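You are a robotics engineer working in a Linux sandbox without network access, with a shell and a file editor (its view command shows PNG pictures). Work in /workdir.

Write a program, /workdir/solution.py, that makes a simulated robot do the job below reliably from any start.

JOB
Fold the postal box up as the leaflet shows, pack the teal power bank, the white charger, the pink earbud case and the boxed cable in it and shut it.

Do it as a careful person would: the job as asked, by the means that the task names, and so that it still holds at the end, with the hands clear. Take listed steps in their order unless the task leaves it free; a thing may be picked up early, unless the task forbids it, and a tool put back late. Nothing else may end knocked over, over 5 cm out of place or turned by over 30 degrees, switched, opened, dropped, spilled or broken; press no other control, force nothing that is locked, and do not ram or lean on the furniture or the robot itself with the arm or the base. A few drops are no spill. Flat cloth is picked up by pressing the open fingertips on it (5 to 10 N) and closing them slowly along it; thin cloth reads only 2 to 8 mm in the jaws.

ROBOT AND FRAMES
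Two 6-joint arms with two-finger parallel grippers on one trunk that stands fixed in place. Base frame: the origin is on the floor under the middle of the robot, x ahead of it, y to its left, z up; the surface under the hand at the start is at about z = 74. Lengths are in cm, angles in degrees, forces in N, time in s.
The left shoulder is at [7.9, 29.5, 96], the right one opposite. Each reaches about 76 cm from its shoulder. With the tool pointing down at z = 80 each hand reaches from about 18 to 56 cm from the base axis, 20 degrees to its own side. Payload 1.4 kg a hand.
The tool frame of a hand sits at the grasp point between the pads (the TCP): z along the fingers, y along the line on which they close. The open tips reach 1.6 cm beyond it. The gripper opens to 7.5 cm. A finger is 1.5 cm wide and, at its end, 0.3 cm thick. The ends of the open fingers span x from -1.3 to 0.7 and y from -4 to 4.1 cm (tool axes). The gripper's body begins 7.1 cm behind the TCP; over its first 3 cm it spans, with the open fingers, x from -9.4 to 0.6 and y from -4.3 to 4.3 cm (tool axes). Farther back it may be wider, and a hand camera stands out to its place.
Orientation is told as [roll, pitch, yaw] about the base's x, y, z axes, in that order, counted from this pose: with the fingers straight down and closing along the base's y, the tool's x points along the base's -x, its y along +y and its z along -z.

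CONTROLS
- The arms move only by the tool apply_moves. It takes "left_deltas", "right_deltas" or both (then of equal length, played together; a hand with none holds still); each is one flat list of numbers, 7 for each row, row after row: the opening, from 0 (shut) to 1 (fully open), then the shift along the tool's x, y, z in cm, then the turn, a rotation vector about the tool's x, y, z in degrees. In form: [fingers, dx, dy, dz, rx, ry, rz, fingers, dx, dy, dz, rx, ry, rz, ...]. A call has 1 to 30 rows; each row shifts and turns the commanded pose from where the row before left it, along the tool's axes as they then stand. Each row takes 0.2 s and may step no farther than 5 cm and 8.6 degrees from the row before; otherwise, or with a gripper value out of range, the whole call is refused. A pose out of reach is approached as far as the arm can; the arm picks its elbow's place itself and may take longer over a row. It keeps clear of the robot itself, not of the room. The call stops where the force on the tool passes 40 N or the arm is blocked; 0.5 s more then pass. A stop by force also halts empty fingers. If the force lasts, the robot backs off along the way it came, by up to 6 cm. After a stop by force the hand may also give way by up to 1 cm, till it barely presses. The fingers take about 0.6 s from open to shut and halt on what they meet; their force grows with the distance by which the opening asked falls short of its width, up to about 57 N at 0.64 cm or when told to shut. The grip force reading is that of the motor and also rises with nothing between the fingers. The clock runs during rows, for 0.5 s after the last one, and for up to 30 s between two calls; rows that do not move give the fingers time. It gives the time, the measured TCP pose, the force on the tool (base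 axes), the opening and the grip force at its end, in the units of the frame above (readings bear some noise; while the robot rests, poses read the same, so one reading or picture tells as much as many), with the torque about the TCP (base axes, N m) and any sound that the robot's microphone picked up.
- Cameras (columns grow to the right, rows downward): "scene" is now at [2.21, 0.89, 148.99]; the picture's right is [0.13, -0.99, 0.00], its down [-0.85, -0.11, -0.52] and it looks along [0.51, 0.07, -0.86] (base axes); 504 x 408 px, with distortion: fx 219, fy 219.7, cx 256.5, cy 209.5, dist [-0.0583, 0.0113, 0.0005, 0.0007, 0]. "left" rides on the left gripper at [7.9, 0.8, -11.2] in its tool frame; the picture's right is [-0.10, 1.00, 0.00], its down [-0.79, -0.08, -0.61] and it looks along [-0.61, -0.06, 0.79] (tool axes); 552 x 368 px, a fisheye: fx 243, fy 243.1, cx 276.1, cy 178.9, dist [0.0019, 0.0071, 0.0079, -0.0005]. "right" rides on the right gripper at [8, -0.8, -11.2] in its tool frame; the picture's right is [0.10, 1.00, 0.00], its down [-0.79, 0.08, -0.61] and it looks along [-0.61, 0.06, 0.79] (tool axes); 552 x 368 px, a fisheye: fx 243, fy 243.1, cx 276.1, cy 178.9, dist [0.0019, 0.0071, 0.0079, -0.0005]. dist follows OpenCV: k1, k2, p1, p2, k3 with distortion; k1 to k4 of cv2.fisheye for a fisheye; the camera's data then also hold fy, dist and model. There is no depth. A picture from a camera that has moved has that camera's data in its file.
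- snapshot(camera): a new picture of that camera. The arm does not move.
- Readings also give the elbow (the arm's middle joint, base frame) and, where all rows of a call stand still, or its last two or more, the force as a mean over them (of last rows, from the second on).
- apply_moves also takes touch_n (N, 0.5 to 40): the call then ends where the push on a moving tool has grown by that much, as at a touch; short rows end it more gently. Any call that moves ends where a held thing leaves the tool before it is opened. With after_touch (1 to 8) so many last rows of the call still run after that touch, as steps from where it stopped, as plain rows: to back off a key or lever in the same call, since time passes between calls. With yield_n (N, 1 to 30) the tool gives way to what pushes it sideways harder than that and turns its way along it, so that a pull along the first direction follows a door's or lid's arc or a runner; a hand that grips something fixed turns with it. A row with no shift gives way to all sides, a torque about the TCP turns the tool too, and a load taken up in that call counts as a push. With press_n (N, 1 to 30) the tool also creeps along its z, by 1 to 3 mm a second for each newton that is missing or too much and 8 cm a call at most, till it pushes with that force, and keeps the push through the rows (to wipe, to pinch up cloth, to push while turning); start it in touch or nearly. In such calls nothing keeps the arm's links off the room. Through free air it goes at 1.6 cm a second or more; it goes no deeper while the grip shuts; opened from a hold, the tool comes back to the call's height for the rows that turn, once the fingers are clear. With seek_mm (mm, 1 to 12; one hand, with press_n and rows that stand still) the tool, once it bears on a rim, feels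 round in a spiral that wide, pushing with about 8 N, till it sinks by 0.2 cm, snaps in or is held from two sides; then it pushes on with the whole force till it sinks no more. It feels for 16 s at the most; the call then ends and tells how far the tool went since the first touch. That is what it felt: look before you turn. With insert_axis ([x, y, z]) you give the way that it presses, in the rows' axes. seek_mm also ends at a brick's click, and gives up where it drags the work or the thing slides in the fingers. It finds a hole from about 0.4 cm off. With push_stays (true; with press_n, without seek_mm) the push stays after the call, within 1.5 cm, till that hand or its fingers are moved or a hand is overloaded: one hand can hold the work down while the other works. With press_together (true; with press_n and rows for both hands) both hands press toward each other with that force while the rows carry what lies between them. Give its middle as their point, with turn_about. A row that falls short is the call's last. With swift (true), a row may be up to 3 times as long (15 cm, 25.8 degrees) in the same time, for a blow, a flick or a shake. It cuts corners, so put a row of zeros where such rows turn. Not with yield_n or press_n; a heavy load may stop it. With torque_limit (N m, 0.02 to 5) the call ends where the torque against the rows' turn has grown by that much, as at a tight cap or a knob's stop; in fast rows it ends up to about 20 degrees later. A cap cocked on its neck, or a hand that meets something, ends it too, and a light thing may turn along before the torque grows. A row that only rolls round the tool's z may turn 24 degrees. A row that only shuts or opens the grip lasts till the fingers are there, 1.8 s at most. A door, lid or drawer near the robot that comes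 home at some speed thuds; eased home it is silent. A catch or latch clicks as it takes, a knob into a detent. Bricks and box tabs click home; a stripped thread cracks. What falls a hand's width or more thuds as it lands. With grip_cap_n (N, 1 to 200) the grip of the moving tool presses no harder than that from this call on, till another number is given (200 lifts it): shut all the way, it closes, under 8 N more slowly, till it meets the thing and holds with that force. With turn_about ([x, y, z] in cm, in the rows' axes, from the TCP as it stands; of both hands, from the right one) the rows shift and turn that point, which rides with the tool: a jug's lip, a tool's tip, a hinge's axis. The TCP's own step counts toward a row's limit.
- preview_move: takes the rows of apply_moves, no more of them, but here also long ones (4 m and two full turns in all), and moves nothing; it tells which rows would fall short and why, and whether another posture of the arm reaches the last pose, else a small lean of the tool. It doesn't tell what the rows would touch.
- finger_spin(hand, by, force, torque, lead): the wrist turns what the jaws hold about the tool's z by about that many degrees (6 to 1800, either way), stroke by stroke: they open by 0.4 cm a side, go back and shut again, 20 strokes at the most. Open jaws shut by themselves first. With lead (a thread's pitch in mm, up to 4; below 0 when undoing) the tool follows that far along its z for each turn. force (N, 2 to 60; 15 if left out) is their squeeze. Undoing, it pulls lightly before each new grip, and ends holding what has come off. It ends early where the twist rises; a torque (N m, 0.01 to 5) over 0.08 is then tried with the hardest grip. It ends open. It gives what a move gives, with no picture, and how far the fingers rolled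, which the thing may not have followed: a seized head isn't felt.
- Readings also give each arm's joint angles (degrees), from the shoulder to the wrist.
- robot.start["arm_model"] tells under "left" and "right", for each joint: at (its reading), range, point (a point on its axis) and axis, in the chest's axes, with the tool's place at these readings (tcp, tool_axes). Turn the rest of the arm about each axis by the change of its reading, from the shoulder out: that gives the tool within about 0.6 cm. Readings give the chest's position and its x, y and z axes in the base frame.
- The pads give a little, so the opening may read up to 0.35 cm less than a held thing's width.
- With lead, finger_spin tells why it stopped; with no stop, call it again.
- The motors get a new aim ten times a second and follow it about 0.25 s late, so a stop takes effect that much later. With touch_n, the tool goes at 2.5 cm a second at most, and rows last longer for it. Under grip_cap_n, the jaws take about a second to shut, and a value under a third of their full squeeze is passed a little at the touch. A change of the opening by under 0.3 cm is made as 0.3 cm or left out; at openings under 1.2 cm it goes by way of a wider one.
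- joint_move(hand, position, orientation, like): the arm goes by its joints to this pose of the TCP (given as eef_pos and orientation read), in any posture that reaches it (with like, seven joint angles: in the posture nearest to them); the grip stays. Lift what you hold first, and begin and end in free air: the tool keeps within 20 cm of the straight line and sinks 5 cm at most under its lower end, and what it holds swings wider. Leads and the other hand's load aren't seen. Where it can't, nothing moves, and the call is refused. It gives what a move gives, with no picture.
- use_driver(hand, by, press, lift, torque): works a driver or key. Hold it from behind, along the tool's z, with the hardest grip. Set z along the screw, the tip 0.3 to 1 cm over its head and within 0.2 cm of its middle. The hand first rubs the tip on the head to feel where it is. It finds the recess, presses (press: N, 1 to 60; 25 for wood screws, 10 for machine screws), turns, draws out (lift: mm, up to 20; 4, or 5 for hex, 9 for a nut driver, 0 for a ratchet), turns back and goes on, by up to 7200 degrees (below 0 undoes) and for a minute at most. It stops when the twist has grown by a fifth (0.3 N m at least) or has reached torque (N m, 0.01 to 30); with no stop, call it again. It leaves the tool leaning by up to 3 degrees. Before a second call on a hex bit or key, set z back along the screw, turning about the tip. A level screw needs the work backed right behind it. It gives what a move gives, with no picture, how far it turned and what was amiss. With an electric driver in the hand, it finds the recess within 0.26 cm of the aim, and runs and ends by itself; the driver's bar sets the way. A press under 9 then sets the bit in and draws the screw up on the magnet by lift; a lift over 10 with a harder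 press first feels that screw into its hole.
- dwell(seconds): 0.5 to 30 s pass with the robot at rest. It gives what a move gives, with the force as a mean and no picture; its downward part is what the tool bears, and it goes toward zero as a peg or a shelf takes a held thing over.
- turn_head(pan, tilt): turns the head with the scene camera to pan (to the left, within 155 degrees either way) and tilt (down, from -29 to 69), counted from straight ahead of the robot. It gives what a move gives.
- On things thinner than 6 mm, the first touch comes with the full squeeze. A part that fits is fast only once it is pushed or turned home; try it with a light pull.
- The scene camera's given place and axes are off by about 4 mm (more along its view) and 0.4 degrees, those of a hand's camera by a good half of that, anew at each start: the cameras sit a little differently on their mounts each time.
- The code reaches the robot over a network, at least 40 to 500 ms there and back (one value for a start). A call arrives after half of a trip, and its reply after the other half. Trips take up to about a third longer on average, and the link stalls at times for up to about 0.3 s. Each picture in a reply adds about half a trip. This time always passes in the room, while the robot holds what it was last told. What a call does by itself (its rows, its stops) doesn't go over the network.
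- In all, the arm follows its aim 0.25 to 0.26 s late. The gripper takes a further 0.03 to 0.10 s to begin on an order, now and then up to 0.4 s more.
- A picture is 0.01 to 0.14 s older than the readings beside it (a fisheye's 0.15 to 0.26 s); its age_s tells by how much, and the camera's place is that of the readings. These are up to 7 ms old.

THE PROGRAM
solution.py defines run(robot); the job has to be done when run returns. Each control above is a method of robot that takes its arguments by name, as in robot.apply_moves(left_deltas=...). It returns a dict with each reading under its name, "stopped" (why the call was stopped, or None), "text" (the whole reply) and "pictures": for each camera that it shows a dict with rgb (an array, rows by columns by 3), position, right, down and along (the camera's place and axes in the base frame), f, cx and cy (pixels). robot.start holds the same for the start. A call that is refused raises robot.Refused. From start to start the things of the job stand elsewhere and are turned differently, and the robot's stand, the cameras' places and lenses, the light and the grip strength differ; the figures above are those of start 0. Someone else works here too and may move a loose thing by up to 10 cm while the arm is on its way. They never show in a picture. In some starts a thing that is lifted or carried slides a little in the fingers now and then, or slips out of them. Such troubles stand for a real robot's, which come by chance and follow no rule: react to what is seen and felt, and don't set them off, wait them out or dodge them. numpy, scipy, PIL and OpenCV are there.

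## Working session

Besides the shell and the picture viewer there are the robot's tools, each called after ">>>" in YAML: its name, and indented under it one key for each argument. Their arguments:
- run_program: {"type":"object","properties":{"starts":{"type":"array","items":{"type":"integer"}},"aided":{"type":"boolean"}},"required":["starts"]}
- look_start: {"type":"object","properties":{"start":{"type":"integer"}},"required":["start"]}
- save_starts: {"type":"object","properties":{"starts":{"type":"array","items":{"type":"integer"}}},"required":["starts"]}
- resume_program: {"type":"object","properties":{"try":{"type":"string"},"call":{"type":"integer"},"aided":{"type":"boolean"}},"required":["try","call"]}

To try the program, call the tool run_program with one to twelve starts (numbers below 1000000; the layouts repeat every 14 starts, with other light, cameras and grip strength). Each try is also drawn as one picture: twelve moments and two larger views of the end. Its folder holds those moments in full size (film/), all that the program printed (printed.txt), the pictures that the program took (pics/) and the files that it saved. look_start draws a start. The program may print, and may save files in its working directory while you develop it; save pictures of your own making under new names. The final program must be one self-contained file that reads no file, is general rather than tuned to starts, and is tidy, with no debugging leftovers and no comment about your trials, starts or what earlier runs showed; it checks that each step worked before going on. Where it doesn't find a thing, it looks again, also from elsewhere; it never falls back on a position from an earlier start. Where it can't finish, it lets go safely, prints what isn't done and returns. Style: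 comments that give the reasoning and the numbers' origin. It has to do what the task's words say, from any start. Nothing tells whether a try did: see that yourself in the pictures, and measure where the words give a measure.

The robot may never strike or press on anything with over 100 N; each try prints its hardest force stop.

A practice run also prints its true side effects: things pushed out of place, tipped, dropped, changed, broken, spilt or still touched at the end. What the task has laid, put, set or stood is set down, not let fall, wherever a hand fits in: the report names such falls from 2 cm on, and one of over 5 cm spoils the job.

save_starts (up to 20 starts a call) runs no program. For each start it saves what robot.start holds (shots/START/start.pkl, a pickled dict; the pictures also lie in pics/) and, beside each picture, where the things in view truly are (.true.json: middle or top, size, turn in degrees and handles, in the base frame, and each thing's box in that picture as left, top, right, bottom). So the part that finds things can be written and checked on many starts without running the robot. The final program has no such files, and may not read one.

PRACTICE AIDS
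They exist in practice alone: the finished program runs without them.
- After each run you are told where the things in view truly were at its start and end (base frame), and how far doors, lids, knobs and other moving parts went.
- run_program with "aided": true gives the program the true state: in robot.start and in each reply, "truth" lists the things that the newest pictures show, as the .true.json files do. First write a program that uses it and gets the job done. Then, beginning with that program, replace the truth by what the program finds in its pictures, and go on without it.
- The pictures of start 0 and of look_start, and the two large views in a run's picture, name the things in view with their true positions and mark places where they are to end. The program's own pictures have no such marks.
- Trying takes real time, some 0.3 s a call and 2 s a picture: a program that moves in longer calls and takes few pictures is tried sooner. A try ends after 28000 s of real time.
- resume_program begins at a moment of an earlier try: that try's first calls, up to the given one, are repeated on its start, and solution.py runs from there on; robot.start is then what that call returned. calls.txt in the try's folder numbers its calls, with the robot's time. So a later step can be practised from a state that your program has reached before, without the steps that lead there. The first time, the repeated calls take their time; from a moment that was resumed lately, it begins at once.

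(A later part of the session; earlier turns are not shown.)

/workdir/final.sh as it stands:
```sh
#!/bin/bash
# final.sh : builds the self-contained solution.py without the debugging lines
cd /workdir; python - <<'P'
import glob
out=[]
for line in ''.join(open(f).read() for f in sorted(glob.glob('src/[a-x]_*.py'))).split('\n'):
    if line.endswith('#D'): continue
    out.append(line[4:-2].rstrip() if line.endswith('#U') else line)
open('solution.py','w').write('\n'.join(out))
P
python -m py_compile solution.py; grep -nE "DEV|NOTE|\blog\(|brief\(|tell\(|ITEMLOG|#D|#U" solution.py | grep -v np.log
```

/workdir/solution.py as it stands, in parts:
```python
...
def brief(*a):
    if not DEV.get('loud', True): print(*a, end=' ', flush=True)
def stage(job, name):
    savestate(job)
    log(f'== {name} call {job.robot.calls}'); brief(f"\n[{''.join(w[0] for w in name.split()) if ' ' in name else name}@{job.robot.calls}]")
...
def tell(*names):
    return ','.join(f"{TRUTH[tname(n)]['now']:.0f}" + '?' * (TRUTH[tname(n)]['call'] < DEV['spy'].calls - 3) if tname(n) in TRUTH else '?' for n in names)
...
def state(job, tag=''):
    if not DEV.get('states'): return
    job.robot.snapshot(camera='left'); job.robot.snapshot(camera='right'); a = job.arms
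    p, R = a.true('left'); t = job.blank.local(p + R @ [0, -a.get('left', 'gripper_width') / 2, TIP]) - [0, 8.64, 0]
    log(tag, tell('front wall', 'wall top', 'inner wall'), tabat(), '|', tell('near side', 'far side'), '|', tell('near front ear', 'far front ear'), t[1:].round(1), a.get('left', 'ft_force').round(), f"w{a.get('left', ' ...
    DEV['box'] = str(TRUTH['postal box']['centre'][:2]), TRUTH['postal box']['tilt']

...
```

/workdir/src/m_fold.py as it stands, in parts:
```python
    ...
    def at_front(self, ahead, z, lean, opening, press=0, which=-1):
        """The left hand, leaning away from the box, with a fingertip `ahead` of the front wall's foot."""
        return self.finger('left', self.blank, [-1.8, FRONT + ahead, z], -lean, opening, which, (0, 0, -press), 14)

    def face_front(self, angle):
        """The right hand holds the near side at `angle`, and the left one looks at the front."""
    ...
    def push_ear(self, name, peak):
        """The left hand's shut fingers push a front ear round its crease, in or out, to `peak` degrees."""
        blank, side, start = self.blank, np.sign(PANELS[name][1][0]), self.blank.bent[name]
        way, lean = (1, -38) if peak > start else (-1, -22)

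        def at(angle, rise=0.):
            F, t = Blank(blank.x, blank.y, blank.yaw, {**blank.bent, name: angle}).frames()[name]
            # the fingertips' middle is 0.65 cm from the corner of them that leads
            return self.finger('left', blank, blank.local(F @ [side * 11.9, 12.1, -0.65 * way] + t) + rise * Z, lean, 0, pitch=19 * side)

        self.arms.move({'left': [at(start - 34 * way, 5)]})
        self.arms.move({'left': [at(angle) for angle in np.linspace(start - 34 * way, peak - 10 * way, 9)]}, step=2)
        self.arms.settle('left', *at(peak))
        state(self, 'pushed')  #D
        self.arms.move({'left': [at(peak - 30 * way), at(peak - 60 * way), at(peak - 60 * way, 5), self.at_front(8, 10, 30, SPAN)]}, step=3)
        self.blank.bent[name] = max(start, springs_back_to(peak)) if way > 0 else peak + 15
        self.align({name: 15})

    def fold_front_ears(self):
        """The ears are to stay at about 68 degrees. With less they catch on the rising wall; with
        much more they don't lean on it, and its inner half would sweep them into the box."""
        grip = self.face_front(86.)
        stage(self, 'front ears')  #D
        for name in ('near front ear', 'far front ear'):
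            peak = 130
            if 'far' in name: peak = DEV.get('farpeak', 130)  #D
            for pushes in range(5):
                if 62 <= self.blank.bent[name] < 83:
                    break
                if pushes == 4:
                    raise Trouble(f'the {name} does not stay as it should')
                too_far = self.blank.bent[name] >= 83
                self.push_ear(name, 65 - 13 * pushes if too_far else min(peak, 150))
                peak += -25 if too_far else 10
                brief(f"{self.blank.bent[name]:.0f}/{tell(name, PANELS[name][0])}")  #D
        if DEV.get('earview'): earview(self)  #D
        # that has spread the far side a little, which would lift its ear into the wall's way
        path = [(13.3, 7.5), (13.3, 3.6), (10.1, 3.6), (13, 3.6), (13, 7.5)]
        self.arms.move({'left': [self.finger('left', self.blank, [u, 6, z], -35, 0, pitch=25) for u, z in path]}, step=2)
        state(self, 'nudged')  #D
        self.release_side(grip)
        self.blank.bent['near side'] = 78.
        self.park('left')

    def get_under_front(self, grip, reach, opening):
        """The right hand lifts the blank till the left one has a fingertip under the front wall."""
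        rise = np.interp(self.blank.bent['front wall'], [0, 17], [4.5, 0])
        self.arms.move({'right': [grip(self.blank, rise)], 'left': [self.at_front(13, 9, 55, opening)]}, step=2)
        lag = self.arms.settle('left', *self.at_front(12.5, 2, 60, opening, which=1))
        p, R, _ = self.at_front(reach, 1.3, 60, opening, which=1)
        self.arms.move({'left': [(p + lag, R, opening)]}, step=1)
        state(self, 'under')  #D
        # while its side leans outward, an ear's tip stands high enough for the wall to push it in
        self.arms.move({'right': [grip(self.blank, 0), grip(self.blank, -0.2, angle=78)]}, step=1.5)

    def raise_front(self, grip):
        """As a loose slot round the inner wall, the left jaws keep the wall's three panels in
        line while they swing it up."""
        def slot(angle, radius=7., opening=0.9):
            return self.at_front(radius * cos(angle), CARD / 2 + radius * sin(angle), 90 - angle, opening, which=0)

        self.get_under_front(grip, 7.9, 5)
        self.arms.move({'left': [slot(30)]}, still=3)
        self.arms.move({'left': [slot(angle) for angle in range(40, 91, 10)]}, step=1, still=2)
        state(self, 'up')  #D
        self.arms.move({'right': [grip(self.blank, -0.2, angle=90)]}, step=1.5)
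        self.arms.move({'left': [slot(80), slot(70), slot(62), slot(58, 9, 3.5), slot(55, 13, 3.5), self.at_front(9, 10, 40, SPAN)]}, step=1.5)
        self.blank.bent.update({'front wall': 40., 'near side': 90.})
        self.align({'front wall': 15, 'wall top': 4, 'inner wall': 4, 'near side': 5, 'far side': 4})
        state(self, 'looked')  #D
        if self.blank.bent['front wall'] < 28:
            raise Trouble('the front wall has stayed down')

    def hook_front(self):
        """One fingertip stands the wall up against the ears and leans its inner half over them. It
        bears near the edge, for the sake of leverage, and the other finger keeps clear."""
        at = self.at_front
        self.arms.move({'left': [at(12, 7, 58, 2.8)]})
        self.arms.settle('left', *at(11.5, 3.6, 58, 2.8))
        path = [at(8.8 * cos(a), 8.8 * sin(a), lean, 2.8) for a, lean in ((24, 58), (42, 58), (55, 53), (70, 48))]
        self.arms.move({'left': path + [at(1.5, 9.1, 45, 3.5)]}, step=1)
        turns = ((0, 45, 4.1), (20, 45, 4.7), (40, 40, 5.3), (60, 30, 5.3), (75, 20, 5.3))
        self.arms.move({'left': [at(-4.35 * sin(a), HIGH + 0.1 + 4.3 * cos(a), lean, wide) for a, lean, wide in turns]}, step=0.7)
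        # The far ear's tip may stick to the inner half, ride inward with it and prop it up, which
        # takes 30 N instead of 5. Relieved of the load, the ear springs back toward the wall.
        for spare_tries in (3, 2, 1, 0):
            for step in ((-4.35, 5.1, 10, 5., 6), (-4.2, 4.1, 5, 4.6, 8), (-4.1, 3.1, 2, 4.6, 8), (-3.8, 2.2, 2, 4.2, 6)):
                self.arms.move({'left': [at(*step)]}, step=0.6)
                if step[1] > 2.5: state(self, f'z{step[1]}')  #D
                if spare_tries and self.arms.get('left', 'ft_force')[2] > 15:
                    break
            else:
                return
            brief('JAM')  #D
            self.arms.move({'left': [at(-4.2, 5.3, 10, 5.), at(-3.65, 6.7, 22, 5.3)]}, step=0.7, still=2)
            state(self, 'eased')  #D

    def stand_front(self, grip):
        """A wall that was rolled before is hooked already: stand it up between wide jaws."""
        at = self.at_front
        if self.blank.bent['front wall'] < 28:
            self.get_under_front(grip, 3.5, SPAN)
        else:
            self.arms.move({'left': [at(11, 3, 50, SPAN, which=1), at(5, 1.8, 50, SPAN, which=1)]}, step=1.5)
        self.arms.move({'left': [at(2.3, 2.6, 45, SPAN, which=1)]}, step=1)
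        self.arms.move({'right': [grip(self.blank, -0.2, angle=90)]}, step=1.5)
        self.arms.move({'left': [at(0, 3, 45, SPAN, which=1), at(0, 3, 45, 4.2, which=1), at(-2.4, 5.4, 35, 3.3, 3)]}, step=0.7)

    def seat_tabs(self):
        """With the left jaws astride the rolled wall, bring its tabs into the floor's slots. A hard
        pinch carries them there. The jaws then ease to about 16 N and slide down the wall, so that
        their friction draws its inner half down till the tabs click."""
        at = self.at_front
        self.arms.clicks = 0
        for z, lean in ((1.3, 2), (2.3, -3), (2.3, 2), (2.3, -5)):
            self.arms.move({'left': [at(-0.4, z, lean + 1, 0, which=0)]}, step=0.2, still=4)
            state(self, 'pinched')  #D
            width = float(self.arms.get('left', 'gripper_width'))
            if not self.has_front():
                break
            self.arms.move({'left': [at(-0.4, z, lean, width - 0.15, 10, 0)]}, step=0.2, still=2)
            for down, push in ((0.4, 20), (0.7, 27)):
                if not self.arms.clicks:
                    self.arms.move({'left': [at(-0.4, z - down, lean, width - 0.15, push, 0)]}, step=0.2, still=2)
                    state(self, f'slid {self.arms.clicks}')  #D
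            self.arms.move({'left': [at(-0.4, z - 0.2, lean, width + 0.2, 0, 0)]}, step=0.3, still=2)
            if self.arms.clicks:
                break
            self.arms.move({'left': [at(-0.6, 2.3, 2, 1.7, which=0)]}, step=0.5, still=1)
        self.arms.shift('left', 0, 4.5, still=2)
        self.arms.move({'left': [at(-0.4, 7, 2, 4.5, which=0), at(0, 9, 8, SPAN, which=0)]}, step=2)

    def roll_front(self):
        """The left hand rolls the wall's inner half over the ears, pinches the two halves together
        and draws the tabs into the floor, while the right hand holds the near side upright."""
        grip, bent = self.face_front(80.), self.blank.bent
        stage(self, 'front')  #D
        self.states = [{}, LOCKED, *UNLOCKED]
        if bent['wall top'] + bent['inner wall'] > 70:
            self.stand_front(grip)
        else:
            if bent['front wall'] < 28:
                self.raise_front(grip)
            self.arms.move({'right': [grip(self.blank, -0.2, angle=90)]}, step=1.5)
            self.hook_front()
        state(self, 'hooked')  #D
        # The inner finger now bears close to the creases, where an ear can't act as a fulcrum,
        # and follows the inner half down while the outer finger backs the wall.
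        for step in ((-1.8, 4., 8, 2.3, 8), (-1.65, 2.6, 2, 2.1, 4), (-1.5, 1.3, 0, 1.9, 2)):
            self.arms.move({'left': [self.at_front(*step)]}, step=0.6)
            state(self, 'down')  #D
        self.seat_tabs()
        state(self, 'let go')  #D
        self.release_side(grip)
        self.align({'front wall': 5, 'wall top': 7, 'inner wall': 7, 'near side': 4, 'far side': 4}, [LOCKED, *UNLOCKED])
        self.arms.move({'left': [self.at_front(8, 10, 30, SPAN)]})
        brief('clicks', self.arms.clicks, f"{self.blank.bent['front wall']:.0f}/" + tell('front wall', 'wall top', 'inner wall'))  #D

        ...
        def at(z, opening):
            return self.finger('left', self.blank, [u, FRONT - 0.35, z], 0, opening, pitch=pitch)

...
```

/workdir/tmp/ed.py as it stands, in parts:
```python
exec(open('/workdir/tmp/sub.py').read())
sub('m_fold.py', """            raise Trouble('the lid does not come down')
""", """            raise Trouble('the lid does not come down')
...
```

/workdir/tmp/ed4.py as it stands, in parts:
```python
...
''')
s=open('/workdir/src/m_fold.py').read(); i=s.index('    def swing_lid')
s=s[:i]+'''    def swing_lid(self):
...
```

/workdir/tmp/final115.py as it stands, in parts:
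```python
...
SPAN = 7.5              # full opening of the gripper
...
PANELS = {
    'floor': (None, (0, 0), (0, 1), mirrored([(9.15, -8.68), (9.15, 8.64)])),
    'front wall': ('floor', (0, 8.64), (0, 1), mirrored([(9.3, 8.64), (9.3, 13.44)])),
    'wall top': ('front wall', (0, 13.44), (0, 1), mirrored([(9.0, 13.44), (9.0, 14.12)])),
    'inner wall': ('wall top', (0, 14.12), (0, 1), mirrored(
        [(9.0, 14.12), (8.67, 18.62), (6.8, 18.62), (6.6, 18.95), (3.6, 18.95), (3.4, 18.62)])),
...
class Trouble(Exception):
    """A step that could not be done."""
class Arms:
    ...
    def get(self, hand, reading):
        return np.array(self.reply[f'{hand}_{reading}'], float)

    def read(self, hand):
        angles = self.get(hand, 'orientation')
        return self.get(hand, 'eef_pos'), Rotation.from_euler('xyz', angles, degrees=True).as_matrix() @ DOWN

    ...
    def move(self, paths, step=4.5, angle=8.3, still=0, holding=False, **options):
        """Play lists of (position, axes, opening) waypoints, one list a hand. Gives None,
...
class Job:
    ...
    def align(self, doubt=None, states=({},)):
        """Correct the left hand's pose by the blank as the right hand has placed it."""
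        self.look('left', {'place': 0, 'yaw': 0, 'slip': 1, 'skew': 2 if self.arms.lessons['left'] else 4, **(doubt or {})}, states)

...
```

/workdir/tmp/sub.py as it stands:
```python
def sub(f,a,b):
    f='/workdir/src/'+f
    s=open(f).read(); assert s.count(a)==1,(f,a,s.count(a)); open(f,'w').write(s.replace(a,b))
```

```bash
cd /workdir; python - <<'EOF'
exec(open('/workdir/tmp/sub.py').read())
s=open('src/m_fold.py').read()
a=s.index("        # The far ear's tip may stick to the inner half"); b=s.index("    def stand_front")
s=s[:a]+'''        # The far ear's tip sticks to the inner half, rides inward with it and props it up, so that
        # the wrong crease would give. Relieved of the load, the ear springs back toward the wall.
        # An ear that still props it shows as 30 N instead of 5.
        steps = [at(*step) for step in ((-4.35, 5.1, 10, 5., 6), (-4.2, 4.1, 5, 4.6, 8), (-4.1, 3.1, 2, 4.6, 8), (-3.8, 2.2, 2, 4.2, 6))]
        self.arms.move({'left': steps[:1]}, step=0.6)
        state(self, 'first')  #D
        for spare_tries in (2, 1, 0):
            self.arms.move({'left': [at(-4.2, 5.3, 10, 5.), at(-3.55, 6.6, 22, 5.3)]}, step=0.7, still=2)
            state(self, 'eased')  #D
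            for step in steps:
                self.arms.move({'left': [step]}, step=0.6)
                if step is steps[0]: state(self, 'z5')  #D
                if spare_tries and self.arms.get('left', 'ft_force')[2] > 15:
                    break
            else:
                return
            brief('JAM')  #D

'''+s[b:]
a=s.index("    def fold_front_ears"); b=s.index("        # that has spread the far side a little")
s=s[:a]+'''    def fold_front_ears(self):
        """The ears are to stay at about 64 degrees. With less they catch on the rising wall; with
        much more they don't lean on it, and its inner half would sweep them into the box. That
        threatens the far one most, whose side no hand holds upright, so it is bent more gently."""
        grip = self.face_front(86.)
        stage(self, 'front ears')  #D
        for name, peak, least in (('near front ear', 130, 62), ('far front ear', 126, 59)):
            for pushes in range(5):
                if least <= self.blank.bent[name] < 83:
                    break
                if pushes == 4:
                    raise Trouble(f'the {name} does not stay as it should')
                too_far = self.blank.bent[name] >= 83
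                self.push_ear(name, 65 - 13 * pushes if too_far else min(peak, 150))
                # of a push that goes a degree further, nearly all stays
                peak += -25 if too_far else np.clip(least + 4 - self.blank.bent[name], 6, 12)
                brief(f"{self.blank.bent[name]:.0f}/{tell(name, PANELS[name][0])}")  #D
'''+s[b:]
open('src/m_fold.py','w').write(s)
sub('m_fold.py', """        self.align({name: 15})

""", """        self.align({name: 15})
        if name == 'far front ear' and 45 < self.blank.bent[name] < 90:
            # from there this ear is seen edge-on, which tells little; from over the wall's foot it shows a face
            self.arms.move({'left': [self.at_front(0, 10, 12, SPAN)]})
            self.blank.bent[name] = 65.
            self.align({name: 15, 'far side': 5})

""")
sub('m_fold.py', """        state(self, 'pushed')  #D
""", "")
for t in ("        state(self, 'nudged')  #D\n","        state(self, 'under')  #D\n","        state(self, 'up')  #D\n","            state(self, 'down')  #D\n","                    state(self, f'slid {self.arms.clicks}')  #D\n"):
    sub('m_fold.py', t, "")
EOF
./final.sh; cp solution.py tmp/final117.py; diff tmp/final115.py tmp/final117.py | head -90
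cat > tmp/e.py <<'EOF'
OPTIONS = dict(loud=False, steps=False, maxstops=12, maxcalls=170, lids=False, states=True, maxsetbacks=0, first='fold_front_ears', last='fold_front', rolls=1, draw=False)
EOF
./rs.sh runs/116_start68 405; python -c "import ast;ast.parse(open('solution.py').read())"
```

```text
253:        # log(red / green) and log(green / blue) ignore shadows
1292a1293,1297
>         if name == 'far front ear' and 45 < self.blank.bent[name] < 90:
>             # from there this ear is seen edge-on, which tells little; from over the wall's foot it shows a face
>             self.arms.move({'left': [self.at_front(0, 10, 12, SPAN)]})
>             self.blank.bent[name] = 65.
>             self.align({name: 15, 'far side': 5})
1295,1296c1300,1302
<         """The ears are to stay at about 68 degrees. With less they catch on the rising wall; with
<         much more they don't lean on it, and its inner half would sweep them into the box."""
---
>         """The ears are to stay at about 64 degrees. With less they catch on the rising wall; with
>         much more they don't lean on it, and its inner half would sweep them into the box. That
>         threatens the far one most, whose side no hand holds upright, so it is bent more gently."""
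1298,1299c1304
<         for name in ('near front ear', 'far front ear'):
<             peak = 130
---
>         for name, peak, least in (('near front ear', 130, 62), ('far front ear', 126, 59)):
1301c1306
<                 if 62 <= self.blank.bent[name] < 83:
---
>                 if least <= self.blank.bent[name] < 83:
1307c1312,1313
<                 peak += -25 if too_far else 10
---
>                 # of a push that goes a degree further, nearly all stays
>                 peak += -25 if too_far else np.clip(least + 4 - self.blank.bent[name], 6, 12)
1351,1352c1357,1369
<         for step in ((-4.35, 5.1, 10, 5., 6), (-4.2, 4.1, 5, 4.6, 8), (-4.1, 3.1, 2, 4.6, 8), (-3.8, 2.2, 2, 4.2, 6)):
<             self.arms.move({'left': [at(*step)]}, step=0.6)
---
>         # The far ear's tip sticks to the inner half, rides inward with it and props it up, so that
>         # the wrong crease would give. Relieved of the load, the ear springs back toward the wall.
>         # An ear that still props it shows as 30 N instead of 5.
>         steps = [at(*step) for step in ((-4.35, 5.1, 10, 5., 6), (-4.2, 4.1, 5, 4.6, 8), (-4.1, 3.1, 2, 4.6, 8), (-3.8, 2.2, 2, 4.2, 6))]
>         self.arms.move({'left': steps[:1]}, step=0.6)
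>         for spare_tries in (2, 1, 0):
>             self.arms.move({'left': [at(-4.2, 5.3, 10, 5.), at(-3.55, 6.6, 22, 5.3)]}, step=0.7, still=2)
>             for step in steps:
>                 self.arms.move({'left': [step]}, step=0.6)
>                 if spare_tries and self.arms.get('left', 'ft_force')[2] > 15:
>                     break
>             else:
>                 return
```

>>> resume_program:
  try: "116_start68"
  call: 405
  aided: true

```text
start 68: the program crashed; ended at 748 s after 136 calls; force stops 0; side effects: none; picture: runs/117_start68/film.png
truly, at the start (base frame, cm): postal box middle [47.2, -18.1, 74.1], turned -168.0 degrees; teal power bank middle [64.5, 9.5, 75.7], turned 160.0 degrees; postal box inside top [47.2, -18.3, 74.3], turned -168.0 degrees; white charger middle [57.0, 12.1, 75.7], turned 160.0 degrees; pink earbud case middle [50.0, 14.7, 75.7], turned 160.0 degrees; boxed cable middle [42.5, 17.4, 75.6], turned 160.0 degrees; postal box right front ear middle [33.6, -9.5, 74.1], turned to -0.0 degrees (shut 90.0, open 0.0); postal box right side middle [35.9, -20.5, 74.1], turned to 0.0 degrees (shut 90.0, open 0.0); postal box front wall middle [44.9, -7.3, 74.1], turned to -0.0 degrees (shut 90.0, open 0.0); postal box wall top middle [44.4, -4.6, 74.1], turned to -0.0 degrees (shut 90.0, open 0.0); postal box inner wall middle [43.8, -2.0, 74.1], turned to -0.0 degrees (shut 90.0, open 0.0); postal box right back ear middle [38.2, -31.3, 74.1], turned to 0.0 degrees (shut 90.0, open 0.0); postal box back wall middle [49.5, -29.0, 74.1], turned to -0.0 degrees (shut 90.0, open 0.0); postal box left front ear middle [56.2, -4.8, 74.1], turned to -0.0 degrees (shut 90.0, open 0.0); postal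 box left side middle [58.5, -15.8, 74.1], turned to 0.0 degrees (shut 90.0, open 0.0); postal box right lid wing middle [41.4, -41.8, 74.1], turned to 0.0 degrees (shut 90.0, open 0.0)
truly, at the end (base frame, cm): postal box middle [39.5, -13.0, 74.2], turned -179.0 degrees; teal power bank middle [64.5, 9.5, 75.7], turned 160.0 degrees; postal box inside top [39.5, -13.2, 74.3], turned -179.0 degrees; white charger middle [57.0, 12.1, 75.7], turned 160.0 degrees; pink earbud case middle [50.0, 14.7, 75.7], turned 160.0 degrees; boxed cable middle [42.5, 17.4, 75.6], turned 160.0 degrees; postal box right side middle [29.9, -13.2, 76.5], turned to 79.0 degrees (shut 90.0, open 0.0); postal box right back ear middle [30.0, -24.2, 76.5], turned to -0.9 degrees (shut 90.0, open 0.0); postal box right front ear middle [32.6, -4.2, 77.1], turned to 78.7 degrees (shut 90.0, open 0.0); postal box back wall middle [39.6, -24.1, 74.2], turned to -0.0 degrees (shut 90.0, open 0.0); postal box inner wall middle [39.3, -3.6, 79.5], turned to 64.7 degrees (shut 90.0, open 0.0); postal box front wall middle [39.3, -2.8, 76.0], turned to 51.3 degrees (shut 90.0, open 0.0); postal box wall top middle [39.3, -1.4, 78.3], turned to 40.9 degrees (shut 90.0, open 0.0); postal box right lid wing middle [29.2, -35.1, 74.2], turned to 1.4 degrees (shut 90.0, open 0.0); postal box left side middle [49.1, -12.9, 76.5], turned to 78.6 degrees (shut 90.0, open 0.0); postal box left back ear middle [49.3, -23.9, 76.5], turned to 0.1 degrees (shut 90.0, open 0.0)
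truly, parts that move: postal box right front ear turns from 90 (shut) to 0 (open) degrees: -0 at the start, -2.2 to 139.1 on the way, 78.7 at the end; postal box right side turns from 90 (shut) to 0 (open) degrees: 0 at the start, 0 to 135.5 on the way, 79 at the end; postal box front wall turns from 90 (shut) to 0 (open) degrees: -0 at the start, -0 to 90.6 on the way, 51.3 at the end; postal box wall top turns from 90 (shut) to 0 (open) degrees: -0 at the start, -0 to 78.5 on the way, 40.9 at the end; postal box inner wall turns from 90 (shut) to 0 (open) degrees: -0 at the start, -0.1 to 114.2 on the way, 64.7 at the end; postal box right back ear turns from 90 (shut) to 0 (open) degrees: 0 at the start, -2.1 to 0.1 on the way, -0.9 at the end; postal box back wall turns from 90 (shut) to 0 (open) degrees: -0 at the start, -0.2 to 2.5 on the way, -0 at the end; postal box left front ear turns from 90 (shut) to 0 (open) degrees: -0 at the start, -0 to 118.1 on the way, 78.4 at the end

[bring@410] p 
[fe@429] 72/73,88 62/61,68 
[bring@450] 
[front@460] clicks 0 52/51,41,65 Setback: the front wall does not lock
END 541 51,-0,-0?,?,1,0?
Traceback (most recent call last):
  File "solution.py", line 1974, in run
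    steps[0][0]()
    ~~~~~~~~~~~^^
  File "solution.py", line 1472, in fold_front
    raise Trouble('the front wall does not lock')
<run_path>.Trouble: the front wall does not lock

During handling of the above exception, another exception occurred:

Traceback (most recent call last):
  File "solution.py", line 1983, in run
    setback(job, trouble)  #D
    ~~~~~~~^^^^^^^^^^^^^^
  File "solution.py", line 2069, in setback
    if DEV['setbacks'] > DEV.get('maxsetbacks', 1): finale(job); raise SystemExit
                                                    ~~~~~~^^^^^
  File "solution.py", line 2073, in finale
    if DEV.get('last'): raise RuntimeError('partial practice build: stops here on purpose')
                        ^^^^^^^^^^^^^^^^^^^^^^^^^^^^^^^^^^^^^^^^^^^^^^^^^^^^^^^^^^^^^^^^^^^
RuntimeError: partial practice build: stops here on purpose
```

```bash
cd /workdir; cp tmp/final117.py solution.py; d=$(ls -d runs/117* | tail -1); grep -E "^(looked|first|z5|eased|hooked|down|pinched|slid|let go)" $d/detail.txt | cut -c1-120
```

```text
looked 39,1,1  | 92,65? | 89,61 [8.8 9.7] [ 0. -1.  1.] w7.5 g0 [39.1, -13.5] 0
first 90,66,16  | 92,81 | 90,116 [-4.6  5.4] [0. 1. 6.] w5.3 g0
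eased 86,60,10  | 92,78 | 90,99 [-3.7  6.8] [ 1. -0.  2.] w5.3 g0
z5 90,66,17  | 92,84 | 90,106 [-4.6  5.2] [-1.  1.  6.] w5.3 g0
hooked 89,73,59  | 92,87 | 90,92 [-3.9  2.1] [ 2. -1.  3.] w4.2 g0
pinched 90,69,111 tab -0.63 | 92,88 | 90,90 [-0.9  1.5] [ 2. -2.  7.] w0.9 g58 [39.1, -13.3] 0
pinched 90,72,108 tab -0.64 | 92,88 | 90,90 [-0.9  2.2] [1. 5. 0.] w0.9 g58 [39.4, -13.2] 1
pinched 90,66,114 tab -0.63 | 92,88 | 90,90 [-0.5  1.7] [ 2. -3.  0.] w0.9 g58 [39.3, -12.8] 2
pinched 90,66,114 tab -0.63 | 92,88 | 90,90 [-0.5  2. ] [-0.  7. -2.] w0.9 g58 [39.9, -12.8] 4
let go 51,41,65  | 91,79 | 88,79 [-3.5  9.1] [ 2. -2. -0.] w7.5 g0 [39.5, -13.0] 2
```

```bash
cd /workdir; cp runs/115_start66/solution.py solution.py; cmp solution.py tmp/final115.py && python -m py_compile solution.py && echo restored
```

```text
restored
```

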